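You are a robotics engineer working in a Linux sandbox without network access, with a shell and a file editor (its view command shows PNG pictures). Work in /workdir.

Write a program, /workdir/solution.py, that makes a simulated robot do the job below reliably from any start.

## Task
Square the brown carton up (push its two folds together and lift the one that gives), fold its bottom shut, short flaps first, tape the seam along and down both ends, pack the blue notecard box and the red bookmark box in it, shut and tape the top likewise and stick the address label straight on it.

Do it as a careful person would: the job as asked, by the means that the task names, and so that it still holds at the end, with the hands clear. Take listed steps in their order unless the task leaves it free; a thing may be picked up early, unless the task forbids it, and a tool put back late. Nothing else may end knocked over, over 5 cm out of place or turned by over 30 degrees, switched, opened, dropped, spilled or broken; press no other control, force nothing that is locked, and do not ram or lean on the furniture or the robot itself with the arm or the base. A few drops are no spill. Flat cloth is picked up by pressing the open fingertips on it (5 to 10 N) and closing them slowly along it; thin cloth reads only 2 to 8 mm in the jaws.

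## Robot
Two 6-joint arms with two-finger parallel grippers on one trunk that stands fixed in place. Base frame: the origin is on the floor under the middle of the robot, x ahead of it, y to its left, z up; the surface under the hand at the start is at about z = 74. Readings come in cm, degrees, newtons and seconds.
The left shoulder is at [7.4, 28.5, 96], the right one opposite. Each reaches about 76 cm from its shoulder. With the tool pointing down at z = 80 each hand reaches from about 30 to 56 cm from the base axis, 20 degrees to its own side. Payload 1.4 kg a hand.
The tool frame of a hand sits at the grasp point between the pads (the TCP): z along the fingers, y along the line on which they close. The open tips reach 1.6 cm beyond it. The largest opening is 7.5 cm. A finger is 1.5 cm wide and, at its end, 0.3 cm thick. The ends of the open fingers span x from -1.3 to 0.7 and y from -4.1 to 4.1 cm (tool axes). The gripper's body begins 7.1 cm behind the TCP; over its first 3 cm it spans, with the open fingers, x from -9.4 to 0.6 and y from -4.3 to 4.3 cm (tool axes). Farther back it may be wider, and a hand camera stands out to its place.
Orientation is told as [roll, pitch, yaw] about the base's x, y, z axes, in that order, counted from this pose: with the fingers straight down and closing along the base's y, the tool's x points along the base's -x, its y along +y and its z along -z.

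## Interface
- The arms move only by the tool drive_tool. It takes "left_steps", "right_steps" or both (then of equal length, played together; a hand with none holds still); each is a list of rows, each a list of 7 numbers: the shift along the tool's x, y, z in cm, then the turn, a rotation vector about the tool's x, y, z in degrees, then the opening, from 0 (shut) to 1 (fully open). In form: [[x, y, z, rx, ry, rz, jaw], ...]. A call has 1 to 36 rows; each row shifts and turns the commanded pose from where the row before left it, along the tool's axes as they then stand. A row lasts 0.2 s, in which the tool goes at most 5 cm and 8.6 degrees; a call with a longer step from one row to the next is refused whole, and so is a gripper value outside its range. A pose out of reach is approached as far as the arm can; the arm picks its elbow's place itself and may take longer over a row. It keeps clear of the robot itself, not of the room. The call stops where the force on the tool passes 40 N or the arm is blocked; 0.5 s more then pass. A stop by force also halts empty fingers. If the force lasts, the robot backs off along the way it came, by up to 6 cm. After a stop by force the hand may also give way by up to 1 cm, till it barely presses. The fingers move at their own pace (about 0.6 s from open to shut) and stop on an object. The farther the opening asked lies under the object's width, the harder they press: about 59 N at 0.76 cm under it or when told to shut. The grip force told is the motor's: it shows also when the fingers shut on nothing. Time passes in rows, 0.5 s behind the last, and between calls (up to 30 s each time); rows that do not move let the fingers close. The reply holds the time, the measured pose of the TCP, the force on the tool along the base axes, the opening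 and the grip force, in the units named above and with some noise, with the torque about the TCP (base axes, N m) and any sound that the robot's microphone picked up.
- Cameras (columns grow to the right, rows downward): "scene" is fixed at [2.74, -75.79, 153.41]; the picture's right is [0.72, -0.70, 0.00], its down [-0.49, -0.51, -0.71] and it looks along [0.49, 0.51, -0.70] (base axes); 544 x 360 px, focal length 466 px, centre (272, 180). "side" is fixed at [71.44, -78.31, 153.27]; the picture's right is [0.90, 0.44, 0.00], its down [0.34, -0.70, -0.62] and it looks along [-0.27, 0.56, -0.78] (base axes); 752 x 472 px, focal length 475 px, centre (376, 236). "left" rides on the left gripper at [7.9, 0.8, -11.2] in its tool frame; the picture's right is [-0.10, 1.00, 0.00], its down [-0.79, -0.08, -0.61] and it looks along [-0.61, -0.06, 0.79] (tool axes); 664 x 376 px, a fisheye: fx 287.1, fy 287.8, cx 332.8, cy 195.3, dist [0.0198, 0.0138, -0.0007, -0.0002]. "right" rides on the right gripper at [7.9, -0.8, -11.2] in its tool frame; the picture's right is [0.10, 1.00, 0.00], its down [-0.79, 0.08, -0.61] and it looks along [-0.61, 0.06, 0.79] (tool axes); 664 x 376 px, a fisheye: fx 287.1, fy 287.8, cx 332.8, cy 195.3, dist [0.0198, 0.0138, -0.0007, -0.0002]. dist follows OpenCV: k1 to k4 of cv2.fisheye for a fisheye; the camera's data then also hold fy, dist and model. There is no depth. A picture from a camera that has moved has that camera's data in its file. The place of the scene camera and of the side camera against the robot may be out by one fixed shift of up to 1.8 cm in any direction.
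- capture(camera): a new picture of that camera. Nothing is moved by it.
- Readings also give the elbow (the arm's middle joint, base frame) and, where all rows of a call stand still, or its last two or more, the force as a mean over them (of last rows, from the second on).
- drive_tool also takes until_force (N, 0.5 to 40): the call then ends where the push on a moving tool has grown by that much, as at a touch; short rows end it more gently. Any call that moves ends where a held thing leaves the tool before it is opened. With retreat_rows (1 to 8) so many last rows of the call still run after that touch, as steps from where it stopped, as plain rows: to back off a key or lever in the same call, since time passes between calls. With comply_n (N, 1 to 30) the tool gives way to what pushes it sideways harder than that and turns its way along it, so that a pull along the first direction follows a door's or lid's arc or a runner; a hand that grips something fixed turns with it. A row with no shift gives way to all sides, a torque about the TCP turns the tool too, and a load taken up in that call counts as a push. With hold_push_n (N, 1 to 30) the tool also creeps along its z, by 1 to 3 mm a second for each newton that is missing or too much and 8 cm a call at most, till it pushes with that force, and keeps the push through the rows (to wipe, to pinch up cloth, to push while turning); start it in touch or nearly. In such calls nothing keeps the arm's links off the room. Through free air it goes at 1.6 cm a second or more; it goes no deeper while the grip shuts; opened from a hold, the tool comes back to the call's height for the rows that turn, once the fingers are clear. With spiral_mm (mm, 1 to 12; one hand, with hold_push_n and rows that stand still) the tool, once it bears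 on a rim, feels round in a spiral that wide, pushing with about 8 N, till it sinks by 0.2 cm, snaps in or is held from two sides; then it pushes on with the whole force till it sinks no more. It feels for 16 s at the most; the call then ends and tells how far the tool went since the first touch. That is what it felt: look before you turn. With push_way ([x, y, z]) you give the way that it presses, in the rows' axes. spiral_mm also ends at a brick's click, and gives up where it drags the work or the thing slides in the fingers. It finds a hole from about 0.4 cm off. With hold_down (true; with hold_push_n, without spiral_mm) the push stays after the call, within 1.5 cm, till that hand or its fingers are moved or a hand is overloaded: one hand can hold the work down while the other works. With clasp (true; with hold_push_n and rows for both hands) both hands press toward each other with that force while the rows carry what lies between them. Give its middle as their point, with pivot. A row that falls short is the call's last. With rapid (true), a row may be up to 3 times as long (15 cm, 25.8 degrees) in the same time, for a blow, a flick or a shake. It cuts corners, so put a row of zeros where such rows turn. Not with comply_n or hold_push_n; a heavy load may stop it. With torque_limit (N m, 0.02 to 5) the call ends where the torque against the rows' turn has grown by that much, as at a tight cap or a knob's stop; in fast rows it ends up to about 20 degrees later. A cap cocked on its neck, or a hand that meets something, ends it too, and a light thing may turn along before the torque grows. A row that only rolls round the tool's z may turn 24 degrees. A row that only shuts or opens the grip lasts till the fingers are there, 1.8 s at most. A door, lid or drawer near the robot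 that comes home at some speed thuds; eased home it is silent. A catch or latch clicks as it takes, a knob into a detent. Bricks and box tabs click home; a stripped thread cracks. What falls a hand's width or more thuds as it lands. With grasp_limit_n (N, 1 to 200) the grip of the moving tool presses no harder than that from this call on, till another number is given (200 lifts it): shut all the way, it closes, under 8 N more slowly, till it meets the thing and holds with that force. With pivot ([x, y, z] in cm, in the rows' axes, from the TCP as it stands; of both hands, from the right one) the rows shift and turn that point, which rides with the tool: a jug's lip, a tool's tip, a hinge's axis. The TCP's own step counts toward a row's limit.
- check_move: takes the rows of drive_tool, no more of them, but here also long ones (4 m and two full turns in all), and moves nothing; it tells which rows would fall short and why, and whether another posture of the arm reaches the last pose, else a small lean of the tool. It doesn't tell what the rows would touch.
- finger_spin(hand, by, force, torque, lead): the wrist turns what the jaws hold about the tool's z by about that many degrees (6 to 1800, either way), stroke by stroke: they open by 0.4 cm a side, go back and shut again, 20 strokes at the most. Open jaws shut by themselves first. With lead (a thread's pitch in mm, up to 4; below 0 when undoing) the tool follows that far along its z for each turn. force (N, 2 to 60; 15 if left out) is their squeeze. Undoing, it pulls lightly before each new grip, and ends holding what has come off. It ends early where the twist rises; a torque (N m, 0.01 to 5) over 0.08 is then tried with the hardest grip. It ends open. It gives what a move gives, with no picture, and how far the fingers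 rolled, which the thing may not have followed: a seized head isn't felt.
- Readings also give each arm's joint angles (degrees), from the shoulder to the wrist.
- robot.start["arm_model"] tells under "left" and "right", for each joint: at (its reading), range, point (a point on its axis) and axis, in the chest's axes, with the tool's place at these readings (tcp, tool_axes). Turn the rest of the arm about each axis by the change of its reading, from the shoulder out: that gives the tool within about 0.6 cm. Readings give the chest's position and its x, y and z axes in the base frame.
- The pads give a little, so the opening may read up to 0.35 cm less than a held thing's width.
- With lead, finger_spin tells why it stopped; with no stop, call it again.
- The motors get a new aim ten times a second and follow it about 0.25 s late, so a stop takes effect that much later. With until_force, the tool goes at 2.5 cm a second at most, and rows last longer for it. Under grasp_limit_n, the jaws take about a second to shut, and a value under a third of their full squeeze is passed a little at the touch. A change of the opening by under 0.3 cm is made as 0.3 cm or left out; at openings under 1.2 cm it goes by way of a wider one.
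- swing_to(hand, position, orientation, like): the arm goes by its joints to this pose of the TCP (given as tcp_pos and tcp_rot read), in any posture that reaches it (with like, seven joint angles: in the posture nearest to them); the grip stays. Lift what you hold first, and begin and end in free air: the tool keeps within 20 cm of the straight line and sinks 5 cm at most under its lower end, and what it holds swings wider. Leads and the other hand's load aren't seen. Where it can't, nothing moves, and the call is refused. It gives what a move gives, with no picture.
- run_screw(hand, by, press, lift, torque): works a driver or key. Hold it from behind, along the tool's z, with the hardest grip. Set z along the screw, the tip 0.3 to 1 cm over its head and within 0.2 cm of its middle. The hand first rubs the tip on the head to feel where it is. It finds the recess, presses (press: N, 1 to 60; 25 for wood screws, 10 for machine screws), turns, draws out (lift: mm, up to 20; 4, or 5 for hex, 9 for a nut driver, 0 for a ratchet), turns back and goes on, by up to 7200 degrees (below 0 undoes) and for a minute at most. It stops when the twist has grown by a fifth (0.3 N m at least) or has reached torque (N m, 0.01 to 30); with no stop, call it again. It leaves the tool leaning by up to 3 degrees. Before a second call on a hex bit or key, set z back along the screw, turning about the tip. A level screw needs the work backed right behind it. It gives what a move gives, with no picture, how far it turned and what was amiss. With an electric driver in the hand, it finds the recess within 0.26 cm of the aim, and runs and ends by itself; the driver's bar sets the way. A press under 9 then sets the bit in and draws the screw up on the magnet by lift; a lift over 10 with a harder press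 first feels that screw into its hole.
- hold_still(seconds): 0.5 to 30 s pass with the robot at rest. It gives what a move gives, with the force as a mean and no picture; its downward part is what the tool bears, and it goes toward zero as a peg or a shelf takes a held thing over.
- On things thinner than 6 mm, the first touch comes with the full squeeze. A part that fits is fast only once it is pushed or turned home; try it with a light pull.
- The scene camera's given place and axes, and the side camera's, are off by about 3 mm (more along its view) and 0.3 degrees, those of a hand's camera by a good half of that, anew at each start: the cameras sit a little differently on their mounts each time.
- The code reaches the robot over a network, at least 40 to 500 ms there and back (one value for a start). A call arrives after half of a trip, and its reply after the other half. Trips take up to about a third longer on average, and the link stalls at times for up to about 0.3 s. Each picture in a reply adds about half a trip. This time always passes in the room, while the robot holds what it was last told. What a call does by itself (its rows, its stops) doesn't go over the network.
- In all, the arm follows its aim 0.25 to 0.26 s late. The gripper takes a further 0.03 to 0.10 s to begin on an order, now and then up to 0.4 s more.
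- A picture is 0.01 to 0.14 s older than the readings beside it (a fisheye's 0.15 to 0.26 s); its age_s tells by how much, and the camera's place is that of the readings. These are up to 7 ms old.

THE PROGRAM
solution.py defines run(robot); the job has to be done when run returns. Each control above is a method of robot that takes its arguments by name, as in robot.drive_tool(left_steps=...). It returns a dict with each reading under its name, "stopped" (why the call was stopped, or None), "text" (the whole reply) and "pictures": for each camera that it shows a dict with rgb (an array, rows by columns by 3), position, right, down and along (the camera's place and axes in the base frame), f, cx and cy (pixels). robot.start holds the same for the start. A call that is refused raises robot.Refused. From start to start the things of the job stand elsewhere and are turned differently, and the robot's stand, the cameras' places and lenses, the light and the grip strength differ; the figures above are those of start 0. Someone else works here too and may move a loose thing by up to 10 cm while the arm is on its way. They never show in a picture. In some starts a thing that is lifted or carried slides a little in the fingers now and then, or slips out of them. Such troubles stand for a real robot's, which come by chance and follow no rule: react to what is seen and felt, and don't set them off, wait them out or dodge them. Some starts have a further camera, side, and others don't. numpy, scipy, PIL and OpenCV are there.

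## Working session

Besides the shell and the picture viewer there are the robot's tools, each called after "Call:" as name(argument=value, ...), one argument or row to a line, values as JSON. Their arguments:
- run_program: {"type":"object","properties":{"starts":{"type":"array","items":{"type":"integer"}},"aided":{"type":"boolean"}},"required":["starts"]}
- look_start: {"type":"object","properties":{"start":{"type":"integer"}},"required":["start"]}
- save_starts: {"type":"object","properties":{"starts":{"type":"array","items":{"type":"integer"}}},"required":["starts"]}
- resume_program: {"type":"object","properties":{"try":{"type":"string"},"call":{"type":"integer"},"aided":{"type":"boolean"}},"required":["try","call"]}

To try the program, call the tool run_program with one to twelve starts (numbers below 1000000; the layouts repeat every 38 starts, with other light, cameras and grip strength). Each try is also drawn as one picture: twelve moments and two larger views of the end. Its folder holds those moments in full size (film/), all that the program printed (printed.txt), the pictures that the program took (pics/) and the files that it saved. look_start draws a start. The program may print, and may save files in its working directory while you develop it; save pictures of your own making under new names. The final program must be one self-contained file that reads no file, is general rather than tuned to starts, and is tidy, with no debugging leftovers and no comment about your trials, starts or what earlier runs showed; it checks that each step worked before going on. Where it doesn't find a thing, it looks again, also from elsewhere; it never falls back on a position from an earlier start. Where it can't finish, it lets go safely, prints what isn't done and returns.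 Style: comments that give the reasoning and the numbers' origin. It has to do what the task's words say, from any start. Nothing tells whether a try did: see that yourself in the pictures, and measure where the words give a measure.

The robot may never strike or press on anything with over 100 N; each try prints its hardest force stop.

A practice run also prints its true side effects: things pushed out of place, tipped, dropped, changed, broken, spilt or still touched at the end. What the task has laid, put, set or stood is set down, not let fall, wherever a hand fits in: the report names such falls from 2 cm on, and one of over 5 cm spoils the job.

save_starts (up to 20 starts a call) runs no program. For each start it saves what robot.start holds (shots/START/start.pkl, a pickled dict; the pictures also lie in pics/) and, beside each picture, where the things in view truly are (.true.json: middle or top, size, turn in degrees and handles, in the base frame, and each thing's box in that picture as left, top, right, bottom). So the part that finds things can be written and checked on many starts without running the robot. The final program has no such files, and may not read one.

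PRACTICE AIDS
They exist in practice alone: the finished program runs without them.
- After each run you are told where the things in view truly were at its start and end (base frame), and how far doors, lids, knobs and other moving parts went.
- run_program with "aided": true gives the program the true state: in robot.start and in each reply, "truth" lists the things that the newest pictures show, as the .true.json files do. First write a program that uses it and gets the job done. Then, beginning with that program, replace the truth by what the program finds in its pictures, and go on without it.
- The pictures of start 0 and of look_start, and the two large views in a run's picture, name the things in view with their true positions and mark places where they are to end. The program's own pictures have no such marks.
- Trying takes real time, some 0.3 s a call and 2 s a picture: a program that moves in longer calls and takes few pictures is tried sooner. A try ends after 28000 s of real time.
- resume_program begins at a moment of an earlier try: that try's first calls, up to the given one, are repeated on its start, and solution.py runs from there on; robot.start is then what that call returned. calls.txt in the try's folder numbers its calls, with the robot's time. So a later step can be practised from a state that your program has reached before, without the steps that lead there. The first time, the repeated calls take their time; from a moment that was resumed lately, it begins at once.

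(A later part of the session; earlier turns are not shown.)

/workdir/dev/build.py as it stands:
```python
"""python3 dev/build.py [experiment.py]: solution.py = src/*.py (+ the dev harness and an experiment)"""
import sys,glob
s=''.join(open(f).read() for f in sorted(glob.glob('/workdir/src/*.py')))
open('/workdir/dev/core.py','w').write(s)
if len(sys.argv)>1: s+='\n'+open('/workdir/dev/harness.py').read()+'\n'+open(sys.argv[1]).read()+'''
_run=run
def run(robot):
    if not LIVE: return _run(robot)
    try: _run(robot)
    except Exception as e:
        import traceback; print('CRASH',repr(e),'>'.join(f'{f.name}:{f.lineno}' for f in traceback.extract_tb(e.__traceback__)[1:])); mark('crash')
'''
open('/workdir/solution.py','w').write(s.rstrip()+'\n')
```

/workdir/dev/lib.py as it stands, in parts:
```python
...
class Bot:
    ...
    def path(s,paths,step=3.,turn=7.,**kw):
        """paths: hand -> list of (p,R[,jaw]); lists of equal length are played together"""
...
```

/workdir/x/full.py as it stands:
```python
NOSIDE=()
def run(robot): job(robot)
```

Call:
run_program(
  starts=[143,144,145,146,147,148,149,150,151,152],
)

```text
start 143: the program ran to its end; ended at 1517 s after 757 calls; force stops 0; side effects: none; picture: runs/111_start143/film.png
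truly, at the start (base frame, cm): brown carton middle [34.0, -19.5, 74.2], turned -90.0 degrees; blue notecard box middle [28.1, 1.2, 75.6], turned -135.0 degrees; brown carton inside top [29.8, -19.6, 81.6], turned -90.0 degrees; red bookmark box middle [32.0, 21.6, 75.3], turned -118.0 degrees; address label middle [51.2, -4.7, 81.5], turned -60.0 degrees; brown carton left wall middle [34.0, -16.3, 74.8], turned to 2.0 degrees (shut 90.0, open 0.0); brown carton front bottom flap middle [25.5, -19.6, 74.2], turned to 0.0 degrees (shut 90.0, open 0.0); brown carton left bottom flap middle [25.9, -16.3, 74.8], turned to 0.0 degrees (shut 90.0, open 0.0); brown carton back wall middle [34.1, -34.0, 75.1], turned to 178.0 degrees (shut 90.0, open 0.0); brown carton back bottom flap middle [25.6, -34.1, 75.1], turned to 0.0 degrees (shut 90.0, open 0.0); brown carton left top flap middle [42.1, -16.2, 74.8], turned to 0.0 degrees (shut 90.0, open 0.0); brown carton front top flap middle [42.5, -19.5, 74.2], turned to 0.0 degrees (shut 90.0, open 0.0); brown carton right wall middle [34.1, -37.3, 74.4], turned to 2.0 degrees (shut 90.0, open 0.0); brown carton back top flap middle [42.6, -33.9, 75.1], turned to 0.0 degrees (shut 90.0, open 0.0); brown carton right bottom flap middle [26.0, -37.3, 74.4], turned to -0.0 degrees (shut 90.0, open 0.0); brown carton right top flap middle [42.2, -37.2, 74.4], turned to -0.0 degrees (shut 90.0, open 0.0)
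truly, at the end (base frame, cm): brown carton middle [48.7, -20.6, 79.0], turned -63.0 degrees; address label middle [38.9, -26.0, 84.0], turned -153.0 degrees; brown carton back wall middle [35.7, -27.7, 79.0], turned to 91.3 degrees (shut 90.0, open 0.0); brown carton back top flap middle [39.0, -26.0, 83.8], turned to 90.3 degrees (shut 90.0, open 0.0); brown carton right top flap middle [45.3, -30.4, 83.4], turned to 89.9 degrees (shut 90.0, open 0.0); brown carton left top flap middle [39.1, -17.9, 83.4], turned to 89.9 degrees (shut 90.0, open 0.0); red tape gun middle [39.6, -57.8, 76.9], turned 10.0 degrees; brown carton right wall middle [47.1, -33.7, 79.0], turned to 88.7 degrees (shut 90.0, open 0.0); brown carton front top flap middle [45.5, -22.3, 83.8], turned to 90.2 degrees (shut 90.0, open 0.0); brown carton left wall middle [37.3, -14.7, 79.0], turned to 88.7 degrees (shut 90.0, open 0.0); teal stream sample card middle [40.1, 63.2, 75.7], turned -89.0 degrees
truly, parts that move: brown carton left wall turns from 90 (shut) to 0 (open) degrees: 2 at the start, 2 to 101.6 on the way, 88.7 at the end; brown carton front bottom flap turns from 90 (shut) to 0 (open) degrees: 0 at the start, -0.7 to 90.3 on the way, 90 at the end; brown carton left bottom flap turns from 90 (shut) to 0 (open) degrees: 0 at the start, -18.7 to 143.3 on the way, 89.7 at the end; brown carton back wall turns from 90 (shut) to 0 (open) degrees: 178 at the start, 78.4 to 178 on the way, 91.3 at the end; brown carton back bottom flap turns from 90 (shut) to 0 (open) degrees: 0 at the start, -26.4 to 90.3 on the way, 90 at the end; brown carton left top flap turns from 90 (shut) to 0 (open) degrees: 0 at the start, -8.6 to 143 on the way, 89.9 at the end; brown carton front top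 flap turns from 90 (shut) to 0 (open) degrees: 0 at the start, -13.2 to 90.4 on the way, 90.2 at the end; brown carton right wall turns from 90 (shut) to 0 (open) degrees: 2 at the start, 2 to 101.6 on the way, 88.7 at the end
Trying again: stopped in row 6 (right hand): the held thing left the tool; the commanded pose is now the measured one
Trying again: the short flaps have not gone in

start 144: the program ran to its end; ended at 1486 s after 654 calls; force stops 0; side effects: none; picture: runs/111_start144/film.png
truly, at the start (base frame, cm): brown carton middle [47.2, -9.2, 74.2], turned -75.0 degrees; blue notecard box middle [57.8, 29.2, 75.6], turned 112.0 degrees; brown carton inside top [43.1, -10.3, 81.6], turned -75.0 degrees; red bookmark box middle [40.8, 15.4, 75.3], turned -58.0 degrees; address label middle [60.8, 10.5, 81.5], turned -53.0 degrees; brown carton front bottom flap middle [39.0, -11.4, 74.2], turned to 0.0 degrees (shut 90.0, open 0.0); brown carton left bottom flap middle [38.5, -8.1, 74.8], turned to 0.0 degrees (shut 90.0, open 0.0); brown carton back bottom flap middle [42.6, -25.4, 75.1], turned to 0.0 degrees (shut 90.0, open 0.0); brown carton left wall middle [46.4, -6.1, 74.8], turned to 2.0 degrees (shut 90.0, open 0.0); brown carton back wall middle [50.9, -23.2, 75.1], turned to 178.0 degrees (shut 90.0, open 0.0); brown carton left top flap middle [54.2, -4.0, 74.8], turned to 0.0 degrees (shut 90.0, open 0.0); brown carton front top flap middle [55.4, -7.1, 74.2], turned to 0.0 degrees (shut 90.0, open 0.0); brown carton back top flap middle [59.1, -21.1, 75.1], turned to 0.0 degrees (shut 90.0, open 0.0); red tape gun middle [49.5, -42.6, 76.9], turned 10.0 degrees; label feeder middle [63.6, 12.5, 77.7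], turned -53.0 degrees; carton leaflet middle [78.7, -24.5, 87.3], turned -93.0 degrees
truly, at the end (base frame, cm): brown carton middle [49.9, -12.5, 79.0], turned -52.0 degrees; address label middle [41.6, -19.0, 84.0], turned -142.0 degrees; brown carton back wall middle [38.5, -22.0, 79.0], turned to 91.6 degrees (shut 90.0, open 0.0); brown carton back top flap middle [41.4, -19.7, 83.8], turned to 90.2 degrees (shut 90.0, open 0.0); brown carton right top flap middle [48.5, -22.8, 83.4], turned to 89.9 degrees (shut 90.0, open 0.0); brown carton back bottom flap middle [41.4, -19.7, 74.2], turned to 90.0 degrees (shut 90.0, open 0.0); brown carton left top flap middle [40.0, -11.7, 83.4], turned to 89.9 degrees (shut 90.0, open 0.0); red tape gun middle [49.5, -42.8, 76.9], turned 10.0 degrees; brown carton right wall middle [50.9, -25.6, 79.0], turned to 88.4 degrees (shut 90.0, open 0.0); brown carton left wall middle [37.6, -8.9, 79.0], turned to 88.4 degrees (shut 90.0, open 0.0); brown carton front top flap middle [47.0, -14.8, 83.8], turned to 90.2 degrees (shut 90.0, open 0.0)
truly, parts that move: brown carton front bottom flap turns from 90 (shut) to 0 (open) degrees: 0 at the start, -0.4 to 90.3 on the way, 90 at the end; brown carton left bottom flap turns from 90 (shut) to 0 (open) degrees: 0 at the start, -18.1 to 144.1 on the way, 89.7 at the end; brown carton back bottom flap turns from 90 (shut) to 0 (open) degrees: 0 at the start, -26.3 to 90.3 on the way, 90 at the end; brown carton left wall turns from 90 (shut) to 0 (open) degrees: 2 at the start, 2 to 101.5 on the way, 88.4 at the end; brown carton back wall turns from 90 (shut) to 0 (open) degrees: 178 at the start, 78.5 to 178 on the way, 91.6 at the end; brown carton left top flap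 turns from 90 (shut) to 0 (open) degrees: 0 at the start, -18.3 to 143.1 on the way, 89.9 at the end; brown carton front top flap turns from 90 (shut) to 0 (open) degrees: 0 at the start, -14.4 to 90.3 on the way, 90.2 at the end; brown carton back top flap turns from 90 (shut) to 0 (open) degrees: 0 at the start, -0.1 to 90.3 on the way, 90.2 at the end

start 145: the program ran to its end; ended at 1536 s after 683 calls; force stops 0; side effects: none; picture: runs/111_start145/film.png
truly, at the start (base frame, cm): brown carton middle [44.6, -18.2, 74.2], turned -70.0 degrees; blue notecard box middle [56.3, 5.1, 75.6], turned 132.0 degrees; brown carton inside top [40.7, -19.6, 81.6], turned -70.0 degrees; red bookmark box middle [47.9, 22.4, 75.3], turned -119.0 degrees; address label middle [67.5, 1.8, 81.5], turned -74.0 degrees; brown carton left bottom flap middle [35.9, -17.8, 74.8], turned to 0.0 degrees (shut 90.0, open 0.0); brown carton front bottom flap middle [36.6, -21.0, 74.2], turned to 0.0 degrees (shut 90.0, open 0.0); brown carton left wall middle [43.5, -15.1, 74.8], turned to 2.0 degrees (shut 90.0, open 0.0); brown carton back bottom flap middle [41.5, -34.7, 75.1], turned to 0.0 degrees (shut 90.0, open 0.0); brown carton right bottom flap middle [43.0, -37.6, 74.4], turned to -0.0 degrees (shut 90.0, open 0.0); brown carton back wall middle [49.5, -31.8, 75.1], turned to 178.0 degrees (shut 90.0, open 0.0); brown carton left top flap middle [51.2, -12.3, 74.8], turned to 0.0 degrees (shut 90.0, open 0.0); brown carton right wall middle [50.6, -34.9, 74.4], turned to 2.0 degrees (shut 90.0, open 0.0); brown carton front top flap middle [52.6, -15.3, 74.2], turned to 0.0 degrees (shut 90.0, open 0.0); brown carton back top flap middle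 [57.5, -28.9, 75.1], turned to 0.0 degrees (shut 90.0, open 0.0); brown carton right top flap middle [58.3, -32.1, 74.4], turned to -0.0 degrees (shut 90.0, open 0.0)
truly, at the end (base frame, cm): brown carton middle [52.1, -4.9, 79.0], turned -44.0 degrees; address label middle [44.1, -13.1, 84.0], turned -135.0 degrees; brown carton back wall middle [41.9, -15.7, 79.0], turned to 91.0 degrees (shut 90.0, open 0.0); brown carton back top flap middle [44.4, -13.1, 83.8], turned to 90.2 degrees (shut 90.0, open 0.0)
truly, parts that move: brown carton left bottom flap turns from 90 (shut) to 0 (open) degrees: 0 at the start, -18.2 to 143.1 on the way, 89.7 at the end; brown carton front bottom flap turns from 90 (shut) to 0 (open) degrees: 0 at the start, -0.6 to 90.3 on the way, 90 at the end; brown carton left wall turns from 90 (shut) to 0 (open) degrees: 2 at the start, 2 to 101.9 on the way, 89 at the end; brown carton back bottom flap turns from 90 (shut) to 0 (open) degrees: 0 at the start, -11.7 to 90.3 on the way, 90 at the end; brown carton right bottom flap turns from 90 (shut) to 0 (open) degrees: -0 at the start, -0.6 to 147.8 on the way, 89.7 at the end; brown carton back wall turns from 90 (shut) to 0 (open) degrees: 178 at the start, 78.1 to 178 on the way, 91 at the end; brown carton left top flap turns from 90 (shut) to 0 (open) degrees: 0 at the start, -9.1 to 141.1 on the way, 89.9 at the end; brown carton right wall turns from 90 (shut) to 0 (open) degrees: 2 at the start, 2 to 101.9 on the way, 89 at the end
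Trying again: stopped in row 1 (right hand): the held thing left the tool; the commanded pose is now the measured one

start 146: the program ran to its end; ended at 1615 s after 832 calls; force stops 0; side effects: none; picture: runs/111_start146/film.png
truly, at the start (base frame, cm): brown carton middle [45.9, -22.7, 74.2], turned -74.0 degrees; blue notecard box middle [42.7, 4.0, 75.6], turned -77.0 degrees; brown carton inside top [41.9, -23.9, 81.6], turned -74.0 degrees; red bookmark box middle [47.7, 20.8, 75.3], turned -60.0 degrees; address label middle [53.1, -1.1, 81.5], turned -94.0 degrees; brown carton left bottom flap middle [37.2, -21.8, 74.8], turned to 0.0 degrees (shut 90.0, open 0.0); brown carton front bottom flap middle [37.7, -25.0, 74.2], turned to 0.0 degrees (shut 90.0, open 0.0); brown carton left wall middle [45.1, -19.6, 74.8], turned to 2.0 degrees (shut 90.0, open 0.0); brown carton back bottom flap middle [41.6, -39.0, 75.1], turned to 0.0 degrees (shut 90.0, open 0.0); brown carton left top flap middle [52.9, -17.4, 74.8], turned to 0.0 degrees (shut 90.0, open 0.0); brown carton front top flap middle [54.1, -20.5, 74.2], turned to 0.0 degrees (shut 90.0, open 0.0); brown carton back wall middle [49.8, -36.7, 75.1], turned to 178.0 degrees (shut 90.0, open 0.0); brown carton right bottom flap middle [42.9, -42.0, 74.4], turned to -0.0 degrees (shut 90.0, open 0.0); brown carton right wall middle [50.7, -39.9, 74.4], turned to 2.0 degrees (shut 90.0, open 0.0); brown carton back top flap middle [58.0, -34.4, 75.1], turned to 0.0 degrees (shut 90.0, open 0.0); label feeder middle [56.6, -1.3, 77.7], turned -94.0 degrees
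truly, at the end (base frame, cm): brown carton middle [33.1, -7.0, 86.1], turned -98.0 degrees; blue notecard box middle [42.3, 30.9, 75.6], turned -77.0 degrees; red bookmark box middle [47.7, 20.8, 75.3], turned -60.0 degrees; address label middle [53.6, -0.1, 82.1], turned -98.0 degrees; brown carton right wall middle [39.0, -18.9, 86.1], turned to 87.4 degrees (shut 90.0, open 0.0); brown carton right bottom flap middle [39.6, -15.2, 90.7], turned to 88.6 degrees (shut 90.0, open 0.0); brown carton right top flap middle [39.0, -18.8, 78.0], turned to 1.3 degrees (shut 90.0, open 0.0); brown carton front bottom flap middle [36.0, -7.4, 93.2], turned to 53.1 degrees (shut 90.0, open 0.0); brown carton front top flap middle [32.8, -6.9, 77.6], turned to -4.4 degrees (shut 90.0, open 0.0); brown carton back bottom flap middle [45.0, -9.2, 93.4], turned to 49.0 degrees (shut 90.0, open 0.0); red tape gun middle [48.2, -57.7, 76.9], turned 30.0 degrees
truly, parts that move: brown carton left bottom flap turns from 90 (shut) to 0 (open) degrees: 0 at the start, -28.6 to 143.8 on the way, 88.7 at the end; brown carton front bottom flap turns from 90 (shut) to 0 (open) degrees: 0 at the start, -3.2 to 90.3 on the way, 53.1 at the end; brown carton left wall turns from 90 (shut) to 0 (open) degrees: 2 at the start, 2 to 116.6 on the way, 87.4 at the end; brown carton back bottom flap turns from 90 (shut) to 0 (open) degrees: 0 at the start, -11.1 to 90.3 on the way, 49 at the end; brown carton left top flap turns from 90 (shut) to 0 (open) degrees: 0 at the start, -3.3 to 12.9 on the way, 6.5 at the end; brown carton front top flap turns from 90 (shut) to 0 (open) degrees: 0 at the start, -5.3 to 2.5 on the way, -4.4 at the end; brown carton back wall turns from 90 (shut)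 to 0 (open) degrees: 178 at the start, 63.4 to 178 on the way, 92.6 at the end; brown carton right bottom flap turns from 90 (shut) to 0 (open) degrees: -0 at the start, -0.8 to 147.2 on the way, 88.6 at the end
Looking again: there is no room to square the carton up
Trying again: the carton does not stay open
Looking again: there is no room to square the carton up
Looking again: there is no room to square the carton up
Trying again: the carton does not stay open
Trying again: the roller has not got onto the top
Trying again: there is no room to tape the carton
Looking again: there is no room to tape the carton
Trying again: there is no room to tape the carton
Looking again: there is no room to tape the carton
Trying again: there is no room to tape the carton
Looking again: there is no room to tape the carton
Trying again: there is no room to tape the carton
Looking again: there is no room to tape the carton
Trying again: there is no room to tape the carton
Looking again: there is no room to tape the carton
Stopped: there is no room to tape the carton. Not done: taping the bottom, tipping the carton over, standing it upright, packing the blue notecard box, packing the red bookmark box, folding the top's short flaps, folding the top's long flaps, taping the top, sticking the label on, pressing the label down, putting the tape gun back, checking the label.

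start 147: the program ran to its end; ended at 1249 s after 637 calls; force stops 0; side effects: none; picture: runs/111_start147/film.png
truly, at the start (base frame, cm): brown carton middle [46.6, -14.8, 74.2], turned -90.0 degrees; blue notecard box middle [41.0, 21.1, 75.6], turned 99.0 degrees; brown carton inside top [42.4, -14.8, 81.6], turned -90.0 degrees; red bookmark box middle [41.6, 9.8, 75.3], turned 139.0 degrees; address label middle [56.7, 9.0, 81.5], turned -90.0 degrees; brown carton left bottom flap middle [38.5, -11.5, 74.8], turned to 0.0 degrees (shut 90.0, open 0.0); brown carton front bottom flap middle [38.1, -14.8, 74.2], turned to 0.0 degrees (shut 90.0, open 0.0); brown carton back bottom flap middle [38.1, -29.2, 75.1], turned to 0.0 degrees (shut 90.0, open 0.0); brown carton left wall middle [46.6, -11.5, 74.8], turned to 2.0 degrees (shut 90.0, open 0.0); brown carton back wall middle [46.6, -29.2, 75.1], turned to 178.0 degrees (shut 90.0, open 0.0); label feeder middle [60.2, 9.0, 77.7], turned -90.0 degrees; brown carton left top flap middle [54.7, -11.5, 74.8], turned to 0.0 degrees (shut 90.0, open 0.0); brown carton front top flap middle [55.1, -14.8, 74.2], turned to 0.0 degrees (shut 90.0, open 0.0); brown carton back top flap middle [55.1, -29.2, 75.1], turned to 0.0 degrees (shut 90.0, open 0.0)
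truly, at the end (base frame, cm): brown carton middle [50.7, -12.2, 79.0], turned -51.0 degrees; address label middle [42.3, -18.9, 84.0], turned -141.0 degrees; brown carton back wall middle [39.4, -21.8, 79.0], turned to 91.5 degrees (shut 90.0, open 0.0); brown carton back top flap middle [42.3, -19.5, 83.8], turned to 90.2 degrees (shut 90.0, open 0.0); brown carton back bottom flap middle [42.3, -19.5, 74.2], turned to 90.0 degrees (shut 90.0, open 0.0); brown carton right top flap middle [49.4, -22.5, 83.4], turned to 89.9 degrees (shut 90.0, open 0.0); brown carton left top flap middle [40.7, -11.5, 83.4], turned to 89.9 degrees (shut 90.0, open 0.0); red tape gun middle [49.4, -52.5, 76.9], turned 11.0 degrees; brown carton left wall middle [38.3, -8.7, 79.0], turned to 88.5 degrees (shut 90.0, open 0.0); brown carton right wall middle [51.8, -25.3, 79.0], turned to 88.5 degrees (shut 90.0, open 0.0); brown carton front top flap middle [47.9, -14.5, 83.8], turned to 90.2 degrees (shut 90.0, open 0.0)
truly, parts that move: brown carton left bottom flap turns from 90 (shut) to 0 (open) degrees: 0 at the start, -18.5 to 142.2 on the way, 89.7 at the end; brown carton front bottom flap turns from 90 (shut) to 0 (open) degrees: 0 at the start, -0.8 to 90.3 on the way, 90 at the end; brown carton back bottom flap turns from 90 (shut) to 0 (open) degrees: 0 at the start, -26.5 to 90.3 on the way, 90 at the end; brown carton left wall turns from 90 (shut) to 0 (open) degrees: 2 at the start, 2 to 99.4 on the way, 88.5 at the end; brown carton back wall turns from 90 (shut) to 0 (open) degrees: 178 at the start, 80.6 to 178 on the way, 91.5 at the end; brown carton left top flap turns from 90 (shut) to 0 (open) degrees: 0 at the start, -18.9 to 138.9 on the way, 89.9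 at the end; brown carton front top flap turns from 90 (shut) to 0 (open) degrees: 0 at the start, -15 to 90.3 on the way, 90.2 at the end; brown carton back top flap turns from 90 (shut) to 0 (open) degrees: 0 at the start, -0.4 to 90.3 on the way, 90.2 at the end

start 148: the program ran to its end; ended at 1615 s after 810 calls; force stops 0; side effects: none; picture: runs/111_start148/film.png
truly, at the start (base frame, cm): brown carton middle [41.3, -12.9, 74.2], turned -77.0 degrees; blue notecard box middle [42.9, 22.4, 75.6], turned -25.0 degrees; brown carton inside top [37.2, -13.9, 81.6], turned -77.0 degrees; red bookmark box middle [35.3, 7.4, 75.3], turned 5.0 degrees; address label middle [52.4, 14.5, 81.5], turned -80.0 degrees; brown carton left bottom flap middle [32.7, -11.6, 74.8], turned to 0.0 degrees (shut 90.0, open 0.0); brown carton front bottom flap middle [33.0, -14.8, 74.2], turned to 0.0 degrees (shut 90.0, open 0.0); brown carton left wall middle [40.6, -9.8, 74.8], turned to 2.0 degrees (shut 90.0, open 0.0); brown carton back bottom flap middle [36.2, -28.9, 75.1], turned to 0.0 degrees (shut 90.0, open 0.0); brown carton left top flap middle [48.5, -8.0, 74.8], turned to 0.0 degrees (shut 90.0, open 0.0); brown carton back wall middle [44.5, -27.1, 75.1], turned to 178.0 degrees (shut 90.0, open 0.0); brown carton front top flap middle [49.6, -11.1, 74.2], turned to 0.0 degrees (shut 90.0, open 0.0); brown carton right bottom flap middle [37.3, -32.0, 74.4], turned to -0.0 degrees (shut 90.0, open 0.0); brown carton right wall middle [45.2, -30.3, 74.4], turned to 2.0 degrees (shut 90.0, open 0.0); brown carton back top flap middle [52.8, -25.2, 75.1], turned to 0.0 degrees (shut 90.0, open 0.0); teal stream sample card middle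 [50.1, 68.2, 75.7], turned -89.0 degrees
truly, at the end (base frame, cm): brown carton middle [48.0, -12.5, 79.0], turned -50.0 degrees; address label middle [39.6, -19.6, 84.0], turned -140.0 degrees; brown carton back wall middle [36.7, -22.3, 79.0], turned to 91.5 degrees (shut 90.0, open 0.0); brown carton back top flap middle [39.6, -19.9, 83.8], turned to 90.3 degrees (shut 90.0, open 0.0); brown carton right top flap middle [46.8, -22.8, 83.4], turned to 89.9 degrees (shut 90.0, open 0.0); brown carton back bottom flap middle [39.6, -19.9, 74.2], turned to 90.0 degrees (shut 90.0, open 0.0); brown carton left top flap middle [37.9, -12.0, 83.4], turned to 89.9 degrees (shut 90.0, open 0.0); brown carton right wall middle [49.2, -25.6, 79.0], turned to 88.5 degrees (shut 90.0, open 0.0); brown carton left wall middle [35.5, -9.2, 79.0], turned to 88.5 degrees (shut 90.0, open 0.0); brown carton front top flap middle [45.1, -14.9, 83.8], turned to 90.2 degrees (shut 90.0, open 0.0); red tape gun middle [49.5, -52.4, 76.9], turned 9.0 degrees
truly, parts that move: brown carton left bottom flap turns from 90 (shut) to 0 (open) degrees: 0 at the start, -18.4 to 141.8 on the way, 89.7 at the end; brown carton front bottom flap turns from 90 (shut) to 0 (open) degrees: 0 at the start, -0.8 to 90.3 on the way, 90 at the end; brown carton left wall turns from 90 (shut) to 0 (open) degrees: 2 at the start, 2 to 102.1 on the way, 88.5 at the end; brown carton back bottom flap turns from 90 (shut) to 0 (open) degrees: 0 at the start, -30.5 to 90.3 on the way, 90 at the end; brown carton left top flap turns from 90 (shut) to 0 (open) degrees: 0 at the start, -17.4 to 139.3 on the way, 89.9 at the end; brown carton back wall turns from 90 (shut) to 0 (open) degrees: 178 at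 the start, 77.9 to 178 on the way, 91.5 at the end; brown carton front top flap turns from 90 (shut) to 0 (open) degrees: 0 at the start, -14.9 to 90.3 on the way, 90.2 at the end; brown carton right bottom flap turns from 90 (shut) to 0 (open) degrees: -0 at the start, -0.8 to 146.8 on the way, 89.7 at the end
Trying again: stopped in row 9 (right hand): the held thing left the tool; the commanded pose is now the measured one
Trying again: stopped in row 30 (right hand): the held thing left the tool; the commanded pose is now the measured one

start 149: the program ran to its end; ended at 1260 s after 627 calls; force stops 1, the hardest at 40 N; side effects: none; picture: runs/111_start149/film.png
truly, at the start (base frame, cm): brown carton middle [49.8, -19.5, 74.2], turned -114.0 degrees; blue notecard box middle [39.6, -0.6, 75.6], turned 44.0 degrees; brown carton inside top [46.0, -17.7, 81.6], turned -114.0 degrees; red bookmark box middle [40.4, 15.6, 75.3], turned -74.0 degrees; address label middle [54.9, 9.3, 81.5], turned -119.0 degrees; brown carton front bottom flap middle [42.1, -15.9, 74.2], turned to 0.0 degrees (shut 90.0, open 0.0); brown carton back bottom flap middle [36.1, -29.1, 75.1], turned to 0.0 degrees (shut 90.0, open 0.0); brown carton left bottom flap middle [43.8, -13.1, 74.8], turned to 0.0 degrees (shut 90.0, open 0.0); brown carton right bottom flap middle [35.1, -32.3, 74.4], turned to -0.0 degrees (shut 90.0, open 0.0); brown carton left wall middle [51.2, -16.5, 74.8], turned to 2.0 degrees (shut 90.0, open 0.0); brown carton back wall middle [43.8, -32.6, 75.1], turned to 178.0 degrees (shut 90.0, open 0.0); teal stream sample card middle [50.1, 63.2, 75.7], turned -89.0 degrees; brown carton right wall middle [42.5,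 -35.6, 74.4], turned to 2.0 degrees (shut 90.0, open 0.0); brown carton left top flap middle [58.6, -19.8, 74.8], turned to 0.0 degrees (shut 90.0, open 0.0); brown carton front top flap middle [57.6, -23.0, 74.2], turned to 0.0 degrees (shut 90.0, open 0.0); brown carton back top flap middle [51.6, -36.2, 75.1], turned to 0.0 degrees (shut 90.0, open 0.0)
truly, at the end (base frame, cm): brown carton middle [47.8, -12.2, 79.0], turned -50.0 degrees; address label middle [39.4, -19.4, 84.0], turned -140.0 degrees; brown carton back wall middle [36.6, -22.0, 79.0], turned to 91.4 degrees (shut 90.0, open 0.0); brown carton back top flap middle [39.4, -19.6, 83.8], turned to 90.3 degrees (shut 90.0, open 0.0); brown carton right top flap middle [46.6, -22.5, 83.4], turned to 89.9 degrees (shut 90.0, open 0.0); brown carton back bottom flap middle [39.4, -19.6, 74.2], turned to 90.0 degrees (shut 90.0, open 0.0); brown carton left top flap middle [37.7, -11.7, 83.4], turned to 89.9 degrees (shut 90.0, open 0.0); brown carton right wall middle [49.1, -25.2, 79.0], turned to 88.6 degrees (shut 90.0, open 0.0); brown carton left wall middle [35.3, -8.9, 79.0], turned to 88.6 degrees (shut 90.0, open 0.0); brown carton front top flap middle [44.9, -14.5, 83.8], turned to 90.3 degrees (shut 90.0, open 0.0); red tape gun middle [49.4, -57.7, 76.9], turned 10.0 degrees
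truly, parts that move: brown carton front bottom flap turns from 90 (shut) to 0 (open) degrees: 0 at the start, -0.5 to 90.3 on the way, 90 at the end; brown carton back bottom flap turns from 90 (shut) to 0 (open) degrees: 0 at the start, -28.5 to 90.3 on the way, 90 at the end; brown carton left bottom flap turns from 90 (shut) to 0 (open) degrees: 0 at the start, -18.5 to 142.2 on the way, 89.7 at the end; brown carton right bottom flap turns from 90 (shut) to 0 (open) degrees: -0 at the start, -1.1 to 146 on the way, 89.7 at the end; brown carton left wall turns from 90 (shut) to 0 (open) degrees: 2 at the start, 2 to 101.5 on the way, 88.6 at the end; brown carton back wall turns from 90 (shut) to 0 (open) degrees: 178 at the start, 78.5 to 178 on the way, 91.4 at the end; brown carton right wall turns from 90 (shut) to 0 (open) degrees: 2 at the start, 2 to 92.9 on the way, 88.6 at the end; brown carton left top flap turns from 90 (shut) to 0 (open) degrees: 0 at the start, -19.4 to 142.2 on the way, 89.9 at the end

start 150: the program ran to its end; ended at 1246 s after 641 calls; force stops 0; side effects: none; picture: runs/111_start150/film.png
truly, at the start (base frame, cm): brown carton middle [43.4, -23.0, 74.2], turned -125.0 degrees; blue notecard box middle [35.3, -0.5, 75.6], turned -100.0 degrees; brown carton inside top [40.0, -20.6, 81.6], turned -125.0 degrees; red bookmark box middle [36.5, 14.8, 75.3], turned -111.0 degrees; address label middle [54.1, 6.8, 81.5], turned -63.0 degrees; brown carton front bottom flap middle [36.4, -18.1, 74.2], turned to 0.0 degrees (shut 90.0, open 0.0); brown carton left bottom flap middle [38.6, -15.7, 74.8], turned to 0.0 degrees (shut 90.0, open 0.0); brown carton left wall middle [45.3, -20.3,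 74.8], turned to 2.0 degrees (shut 90.0, open 0.0); brown carton back bottom flap middle [28.2, -30.1, 75.1], turned to 0.0 degrees (shut 90.0, open 0.0); brown carton back wall middle [35.2, -34.9, 75.1], turned to 178.0 degrees (shut 90.0, open 0.0); brown carton right bottom flap middle [26.7, -33.0, 74.4], turned to -0.0 degrees (shut 90.0, open 0.0); brown carton right wall middle [33.4, -37.6, 74.4], turned to 2.0 degrees (shut 90.0, open 0.0); brown carton left top flap middle [52.0, -24.9, 74.8], turned to 0.0 degrees (shut 90.0, open 0.0); brown carton front top flap middle [50.5, -27.8, 74.2], turned to 0.0 degrees (shut 90.0, open 0.0); brown carton back top flap middle [42.2, -39.7, 75.1], turned to 0.0 degrees (shut 90.0, open 0.0); brown carton right top flap middle [40.1, -42.2, 74.4], turned to -0.0 degrees (shut 90.0, open 0.0)
truly, at the end (base frame, cm): brown carton middle [48.8, -12.4, 79.0], turned -49.0 degrees; address label middle [40.9, -19.6, 84.0], turned -139.0 degrees; brown carton back wall middle [37.8, -22.5, 79.0], turned to 91.6 degrees (shut 90.0, open 0.0); brown carton back top flap middle [40.6, -20.0, 83.8], turned to 90.3 degrees (shut 90.0, open 0.0); brown carton left top flap middle [38.8, -12.1, 83.4], turned to 90.0 degrees (shut 90.0, open 0.0); brown carton right top flap middle [47.8, -22.8, 83.4], turned to 90.0 degrees (shut 90.0, open 0.0); brown carton back bottom flap middle [40.6, -20.0, 74.2], turned to 90.0 degrees (shut 90.0, open 0.0); red tape gun middle [44.6, -57.6, 76.9], turned 10.0 degrees; brown carton left wall middle [36.3, -9.4, 79.0], turned to 88.4 degrees (shut 90.0, open 0.0); brown carton front top flap middle [46.0, -14.9, 83.8], turned to 90.3 degrees (shut 90.0, open 0.0); brown carton right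 wall middle [50.3, -25.5, 79.0], turned to 88.4 degrees (shut 90.0, open 0.0); teal stream sample card middle [45.1, 63.2, 75.7], turned -89.0 degrees
truly, parts that move: brown carton front bottom flap turns from 90 (shut) to 0 (open) degrees: 0 at the start, -1 to 90.3 on the way, 90 at the end; brown carton left bottom flap turns from 90 (shut) to 0 (open) degrees: 0 at the start, -18.2 to 143.7 on the way, 89.7 at the end; brown carton left wall turns from 90 (shut) to 0 (open) degrees: 2 at the start, 2 to 101.2 on the way, 88.4 at the end; brown carton back bottom flap turns from 90 (shut) to 0 (open) degrees: 0 at the start, -30.2 to 90.3 on the way, 90 at the end; brown carton back wall turns from 90 (shut) to 0 (open) degrees: 178 at the start, 78.8 to 178 on the way, 91.6 at the end; brown carton right bottom flap turns from 90 (shut) to 0 (open) degrees: -0 at the start, -0.2 to 145.7 on the way, 89.7 at the end; brown carton right wall turns from 90 (shut) to 0 (open) degrees: 2 at the start, 2 to 101.2 on the way, 88.4 at the end; brown carton left top flap turns from 90 (shut) to 0 (open) degrees: 0 at the start, -17.9 to 141.4 on the way, 90 at the end

start 151: the program ran to its end; ended at 1515 s after 648 calls; force stops 1, the hardest at 40 N; side effects: none; picture: runs/111_start151/film.png
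truly, at the start (base frame, cm): brown carton middle [31.4, -11.2, 74.2], turned -74.0 degrees; blue notecard box middle [38.3, 11.3, 75.6], turned 95.0 degrees; brown carton inside top [27.4, -12.4, 81.6], turned -74.0 degrees; red bookmark box middle [29.6, 25.5, 75.3], turned 134.0 degrees; address label middle [52.0, 12.9, 81.5], turned -98.0 degrees; brown carton left wall middle [30.5, -8.0, 74.8], turned to 2.0 degrees (shut 90.0, open 0.0); brown carton left bottom flap middle [22.7, -10.3, 74.8], turned to 0.0 degrees (shut 90.0, open 0.0); brown carton front bottom flap middle [23.3, -13.6, 74.2], turned to 0.0 degrees (shut 90.0, open 0.0); brown carton left top flap middle [38.3, -5.8, 74.8], turned to 0.0 degrees (shut 90.0, open 0.0); brown carton front top flap middle [39.6, -8.8, 74.2], turned to 0.0 degrees (shut 90.0, open 0.0); brown carton back wall middle [35.5, -25.1, 75.1], turned to 178.0 degrees (shut 90.0, open 0.0); brown carton back bottom flap middle [27.3, -27.5, 75.1], turned to 0.0 degrees (shut 90.0, open 0.0); brown carton back top flap middle [43.7, -22.7, 75.1], turned to 0.0 degrees (shut 90.0, open 0.0); label feeder middle [55.4, 12.4, 77.7], turned -98.0 degrees; red tape gun middle [39.5, -47.6, 76.9], turned 10.0 degrees
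truly, at the end (base frame, cm): brown carton middle [49.5, -12.9, 79.0], turned -50.0 degrees; address label middle [40.8, -20.0, 84.0], turned -140.0 degrees; red tape gun middle [40.2, -47.9, 76.9], turned 10.0 degrees; brown carton back wall middle [38.4, -22.8, 79.0], turned to 91.6 degrees (shut 90.0, open 0.0); brown carton back top flap middle [41.2, -20.4, 83.8], turned to 90.3 degrees (shut 90.0, open 0.0); brown carton left top flap middle [39.5, -12.4, 83.4], turned to 89.9 degrees (shut 90.0, open 0.0); brown carton back bottom flap middle [41.2, -20.4, 74.2], turned to 90.0 degrees (shut 90.0, open 0.0); brown carton right top flap middle [48.4, -23.2, 83.4], turned to 89.9 degrees (shut 90.0, open 0.0); brown carton left wall middle [37.0, -9.7, 79.0], turned to 88.4 degrees (shut 90.0, open 0.0); brown carton right wall middle [50.8, -26.0, 79.0], turned to 88.4 degrees (shut 90.0, open 0.0); brown carton front top flap middle [46.7, -15.3, 83.8], turned to 90.2 degrees (shut 90.0, open 0.0)
truly, parts that move: brown carton left wall turns from 90 (shut) to 0 (open) degrees: 2 at the start, 2 to 101.9 on the way, 88.4 at the end; brown carton left bottom flap turns from 90 (shut) to 0 (open) degrees: 0 at the start, -18.3 to 142.9 on the way, 89.7 at the end; brown carton front bottom flap turns from 90 (shut) to 0 (open) degrees: 0 at the start, -0.6 to 90.3 on the way, 90 at the end; brown carton left top flap turns from 90 (shut) to 0 (open) degrees: 0 at the start, -18.2 to 140.5 on the way, 89.9 at the end; brown carton front top flap turns from 90 (shut) to 0 (open) degrees: 0 at the start, -15.2 to 90.3 on the way, 90.2 at the end; brown carton back wall turns from 90 (shut) to 0 (open) degrees: 178 at the start, 78.1 to 178 on the way, 91.6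 at the end; brown carton back bottom flap turns from 90 (shut) to 0 (open) degrees: 0 at the start, -14.6 to 90.3 on the way, 90 at the end; brown carton back top flap turns from 90 (shut) to 0 (open) degrees: 0 at the start, -0.4 to 90.3 on the way, 90.3 at the end

start 152: the program ran to its end; ended at 1398 s after 696 calls; force stops 0; side effects: none; picture: runs/111_start152/film.png
truly, at the start (base frame, cm): blue notecard box middle [33.1, -6.1, 75.6], turned -93.0 degrees; brown carton inside top [40.3, -25.3, 81.6], turned -121.0 degrees; red bookmark box middle [37.6, 1.2, 75.3], turned -94.0 degrees; address label middle [51.3, -4.9, 81.5], turned -54.0 degrees; brown carton back bottom flap middle [29.1, -35.5, 75.1], turned to 0.0 degrees (shut 90.0, open 0.0); brown carton back wall middle [36.4, -39.9, 75.1], turned to 178.0 degrees (shut 90.0, open 0.0); brown carton front bottom flap middle [36.6, -23.1, 74.2], turned to 0.0 degrees (shut 90.0, open 0.0); brown carton right bottom flap middle [27.7, -38.4, 74.4], turned to -0.0 degrees (shut 90.0, open 0.0); brown carton right wall middle [34.7, -42.7, 74.4], turned to 2.0 degrees (shut 90.0, open 0.0); brown carton left bottom flap middle [38.6, -20.5, 74.8], turned to 0.0 degrees (shut 90.0, open 0.0); brown carton left wall middle [45.6, -24.7, 74.8], turned to 2.0 degrees (shut 90.0, open 0.0); brown carton back top flap middle [43.7, -44.3, 75.1], turned to 0.0 degrees (shut 90.0, open 0.0); brown carton front top flap middle [51.2, -31.9, 74.2], turned to 0.0 degrees (shut 90.0, open 0.0); brown carton right top flap middle [41.6, -46.9, 74.4], turned to -0.0 degrees (shut 90.0, open 0.0); brown carton left top flap middle [52.5, -28.9, 74.8], turned to 0.0 degrees (shut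 90.0, open 0.0); label feeder middle [54.1, -2.9, 77.7], turned -54.0 degrees
truly, at the end (base frame, cm): brown carton middle [47.4, -22.8, 79.0], turned -63.0 degrees; address label middle [37.2, -28.0, 84.0], turned -154.0 degrees; brown carton back wall middle [34.3, -29.8, 79.0], turned to 91.6 degrees (shut 90.0, open 0.0); brown carton back top flap middle [37.6, -28.2, 83.8], turned to 90.2 degrees (shut 90.0, open 0.0); brown carton right top flap middle [44.0, -32.6, 83.4], turned to 89.9 degrees (shut 90.0, open 0.0); brown carton left top flap middle [37.8, -20.0, 83.4], turned to 89.9 degrees (shut 90.0, open 0.0); brown carton right wall middle [45.7, -35.9, 79.0], turned to 88.4 degrees (shut 90.0, open 0.0); brown carton front top flap middle [44.1, -24.5, 83.8], turned to 90.2 degrees (shut 90.0, open 0.0); brown carton left wall middle [36.1, -16.8, 79.0], turned to 88.4 degrees (shut 90.0, open 0.0); teal stream sample card middle [45.1, 58.2, 75.7], turned -89.0 degrees; red tape gun middle [44.2, -62.8, 76.9], turned 8.0 degrees
truly, parts that move: brown carton back bottom flap turns from 90 (shut) to 0 (open) degrees: 0 at the start, -15 to 90.3 on the way, 90 at the end; brown carton back wall turns from 90 (shut) to 0 (open) degrees: 178 at the start, 79.9 to 178 on the way, 91.6 at the end; brown carton front bottom flap turns from 90 (shut) to 0 (open) degrees: 0 at the start, -1 to 90.3 on the way, 90 at the end; brown carton right bottom flap turns from 90 (shut) to 0 (open) degrees: -0 at the start, -1.2 to 145.5 on the way, 89.7 at the end; brown carton right wall turns from 90 (shut) to 0 (open) degrees: 2 at the start, 2 to 100.1 on the way, 88.4 at the end; brown carton left bottom flap turns from 90 (shut) to 0 (open) degrees: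 0 at the start, -17.2 to 142.6 on the way, 89.7 at the end; brown carton left wall turns from 90 (shut) to 0 (open) degrees: 2 at the start, 2 to 100.1 on the way, 88.4 at the end; brown carton back top flap turns from 90 (shut) to 0 (open) degrees: 0 at the start, -0.7 to 90.3 on the way, 90.2 at the end
```

```bash
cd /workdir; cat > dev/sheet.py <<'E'
"""sheet RUN [starts]: the last hand pictures and scene crop of each clean try -> v/a.png"""
import sys,glob,os,json,cv2,numpy as np
run=int(sys.argv[1]); ds=sorted(glob.glob(f'/workdir/runs/{run:03d}_start*'))
if sys.argv[2:]: ds=[d for d in ds if d.split('start')[-1] in sys.argv[2:]]
tiles=[]
for d in ds:
    P=lambda c:sorted(glob.glob(d+f'/pics/*_{c}.png'),key=lambda f:int(os.path.basename(f).split('_')[0]))
    r=cv2.imread(P('right')[-2])[0:250,200:470]; l=cv2.imread(P('left')[-1])[0:250,200:470]
    t=np.hstack([r,l]); cv2.putText(t,d.split('start')[-1],(4,18),0,0.7,(0,255,255),2); tiles.append(t)
while len(tiles)%3: tiles.append(tiles[0]*0)
cv2.imwrite('/workdir/v/a.png',np.vstack([np.hstack(tiles[i:i+3]) for i in range(0,len(tiles),3)]))
E
python3 dev/sheet.py 111 143 144 145 147 148 149 150 151 152
```

```text
(no output)
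```

View /workdir/v/a.png

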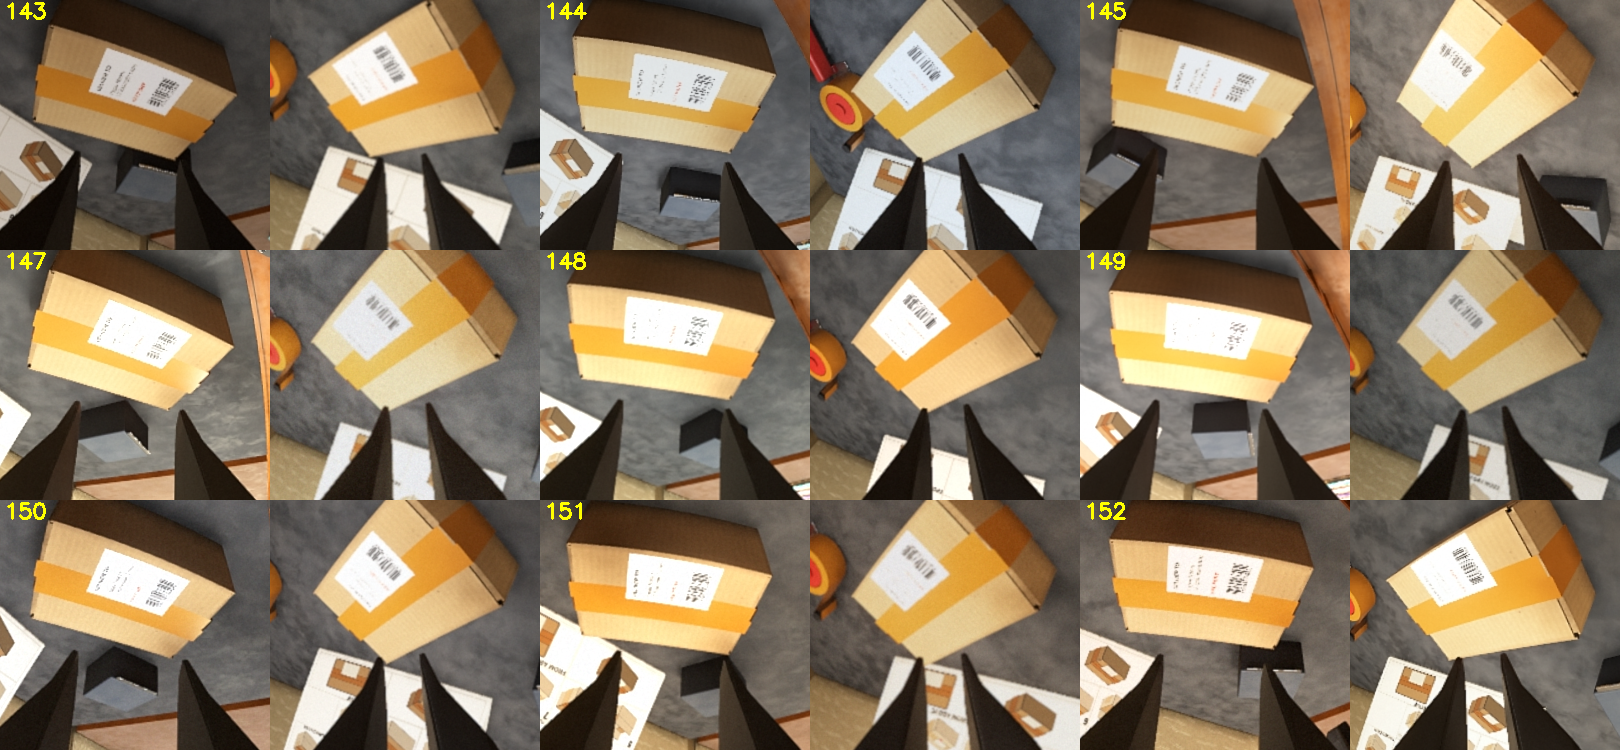

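View /workdir/runs/111_start146/film.png

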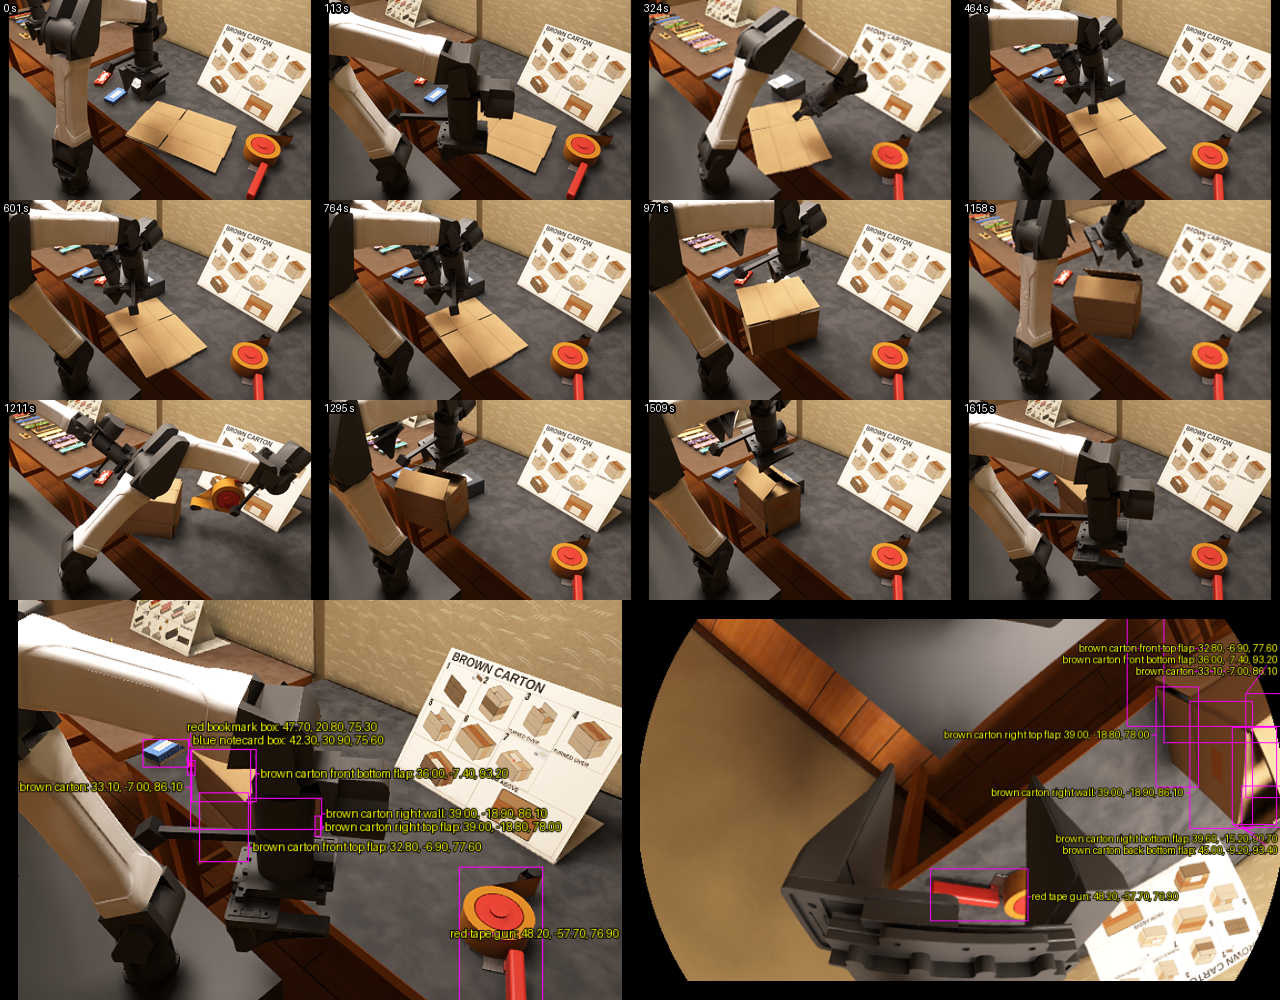

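```bash
cd /workdir && cp solution.py /tmp/solution_run111.py && python3 dev/build.py x/full.py
```

```text
(no output)
```

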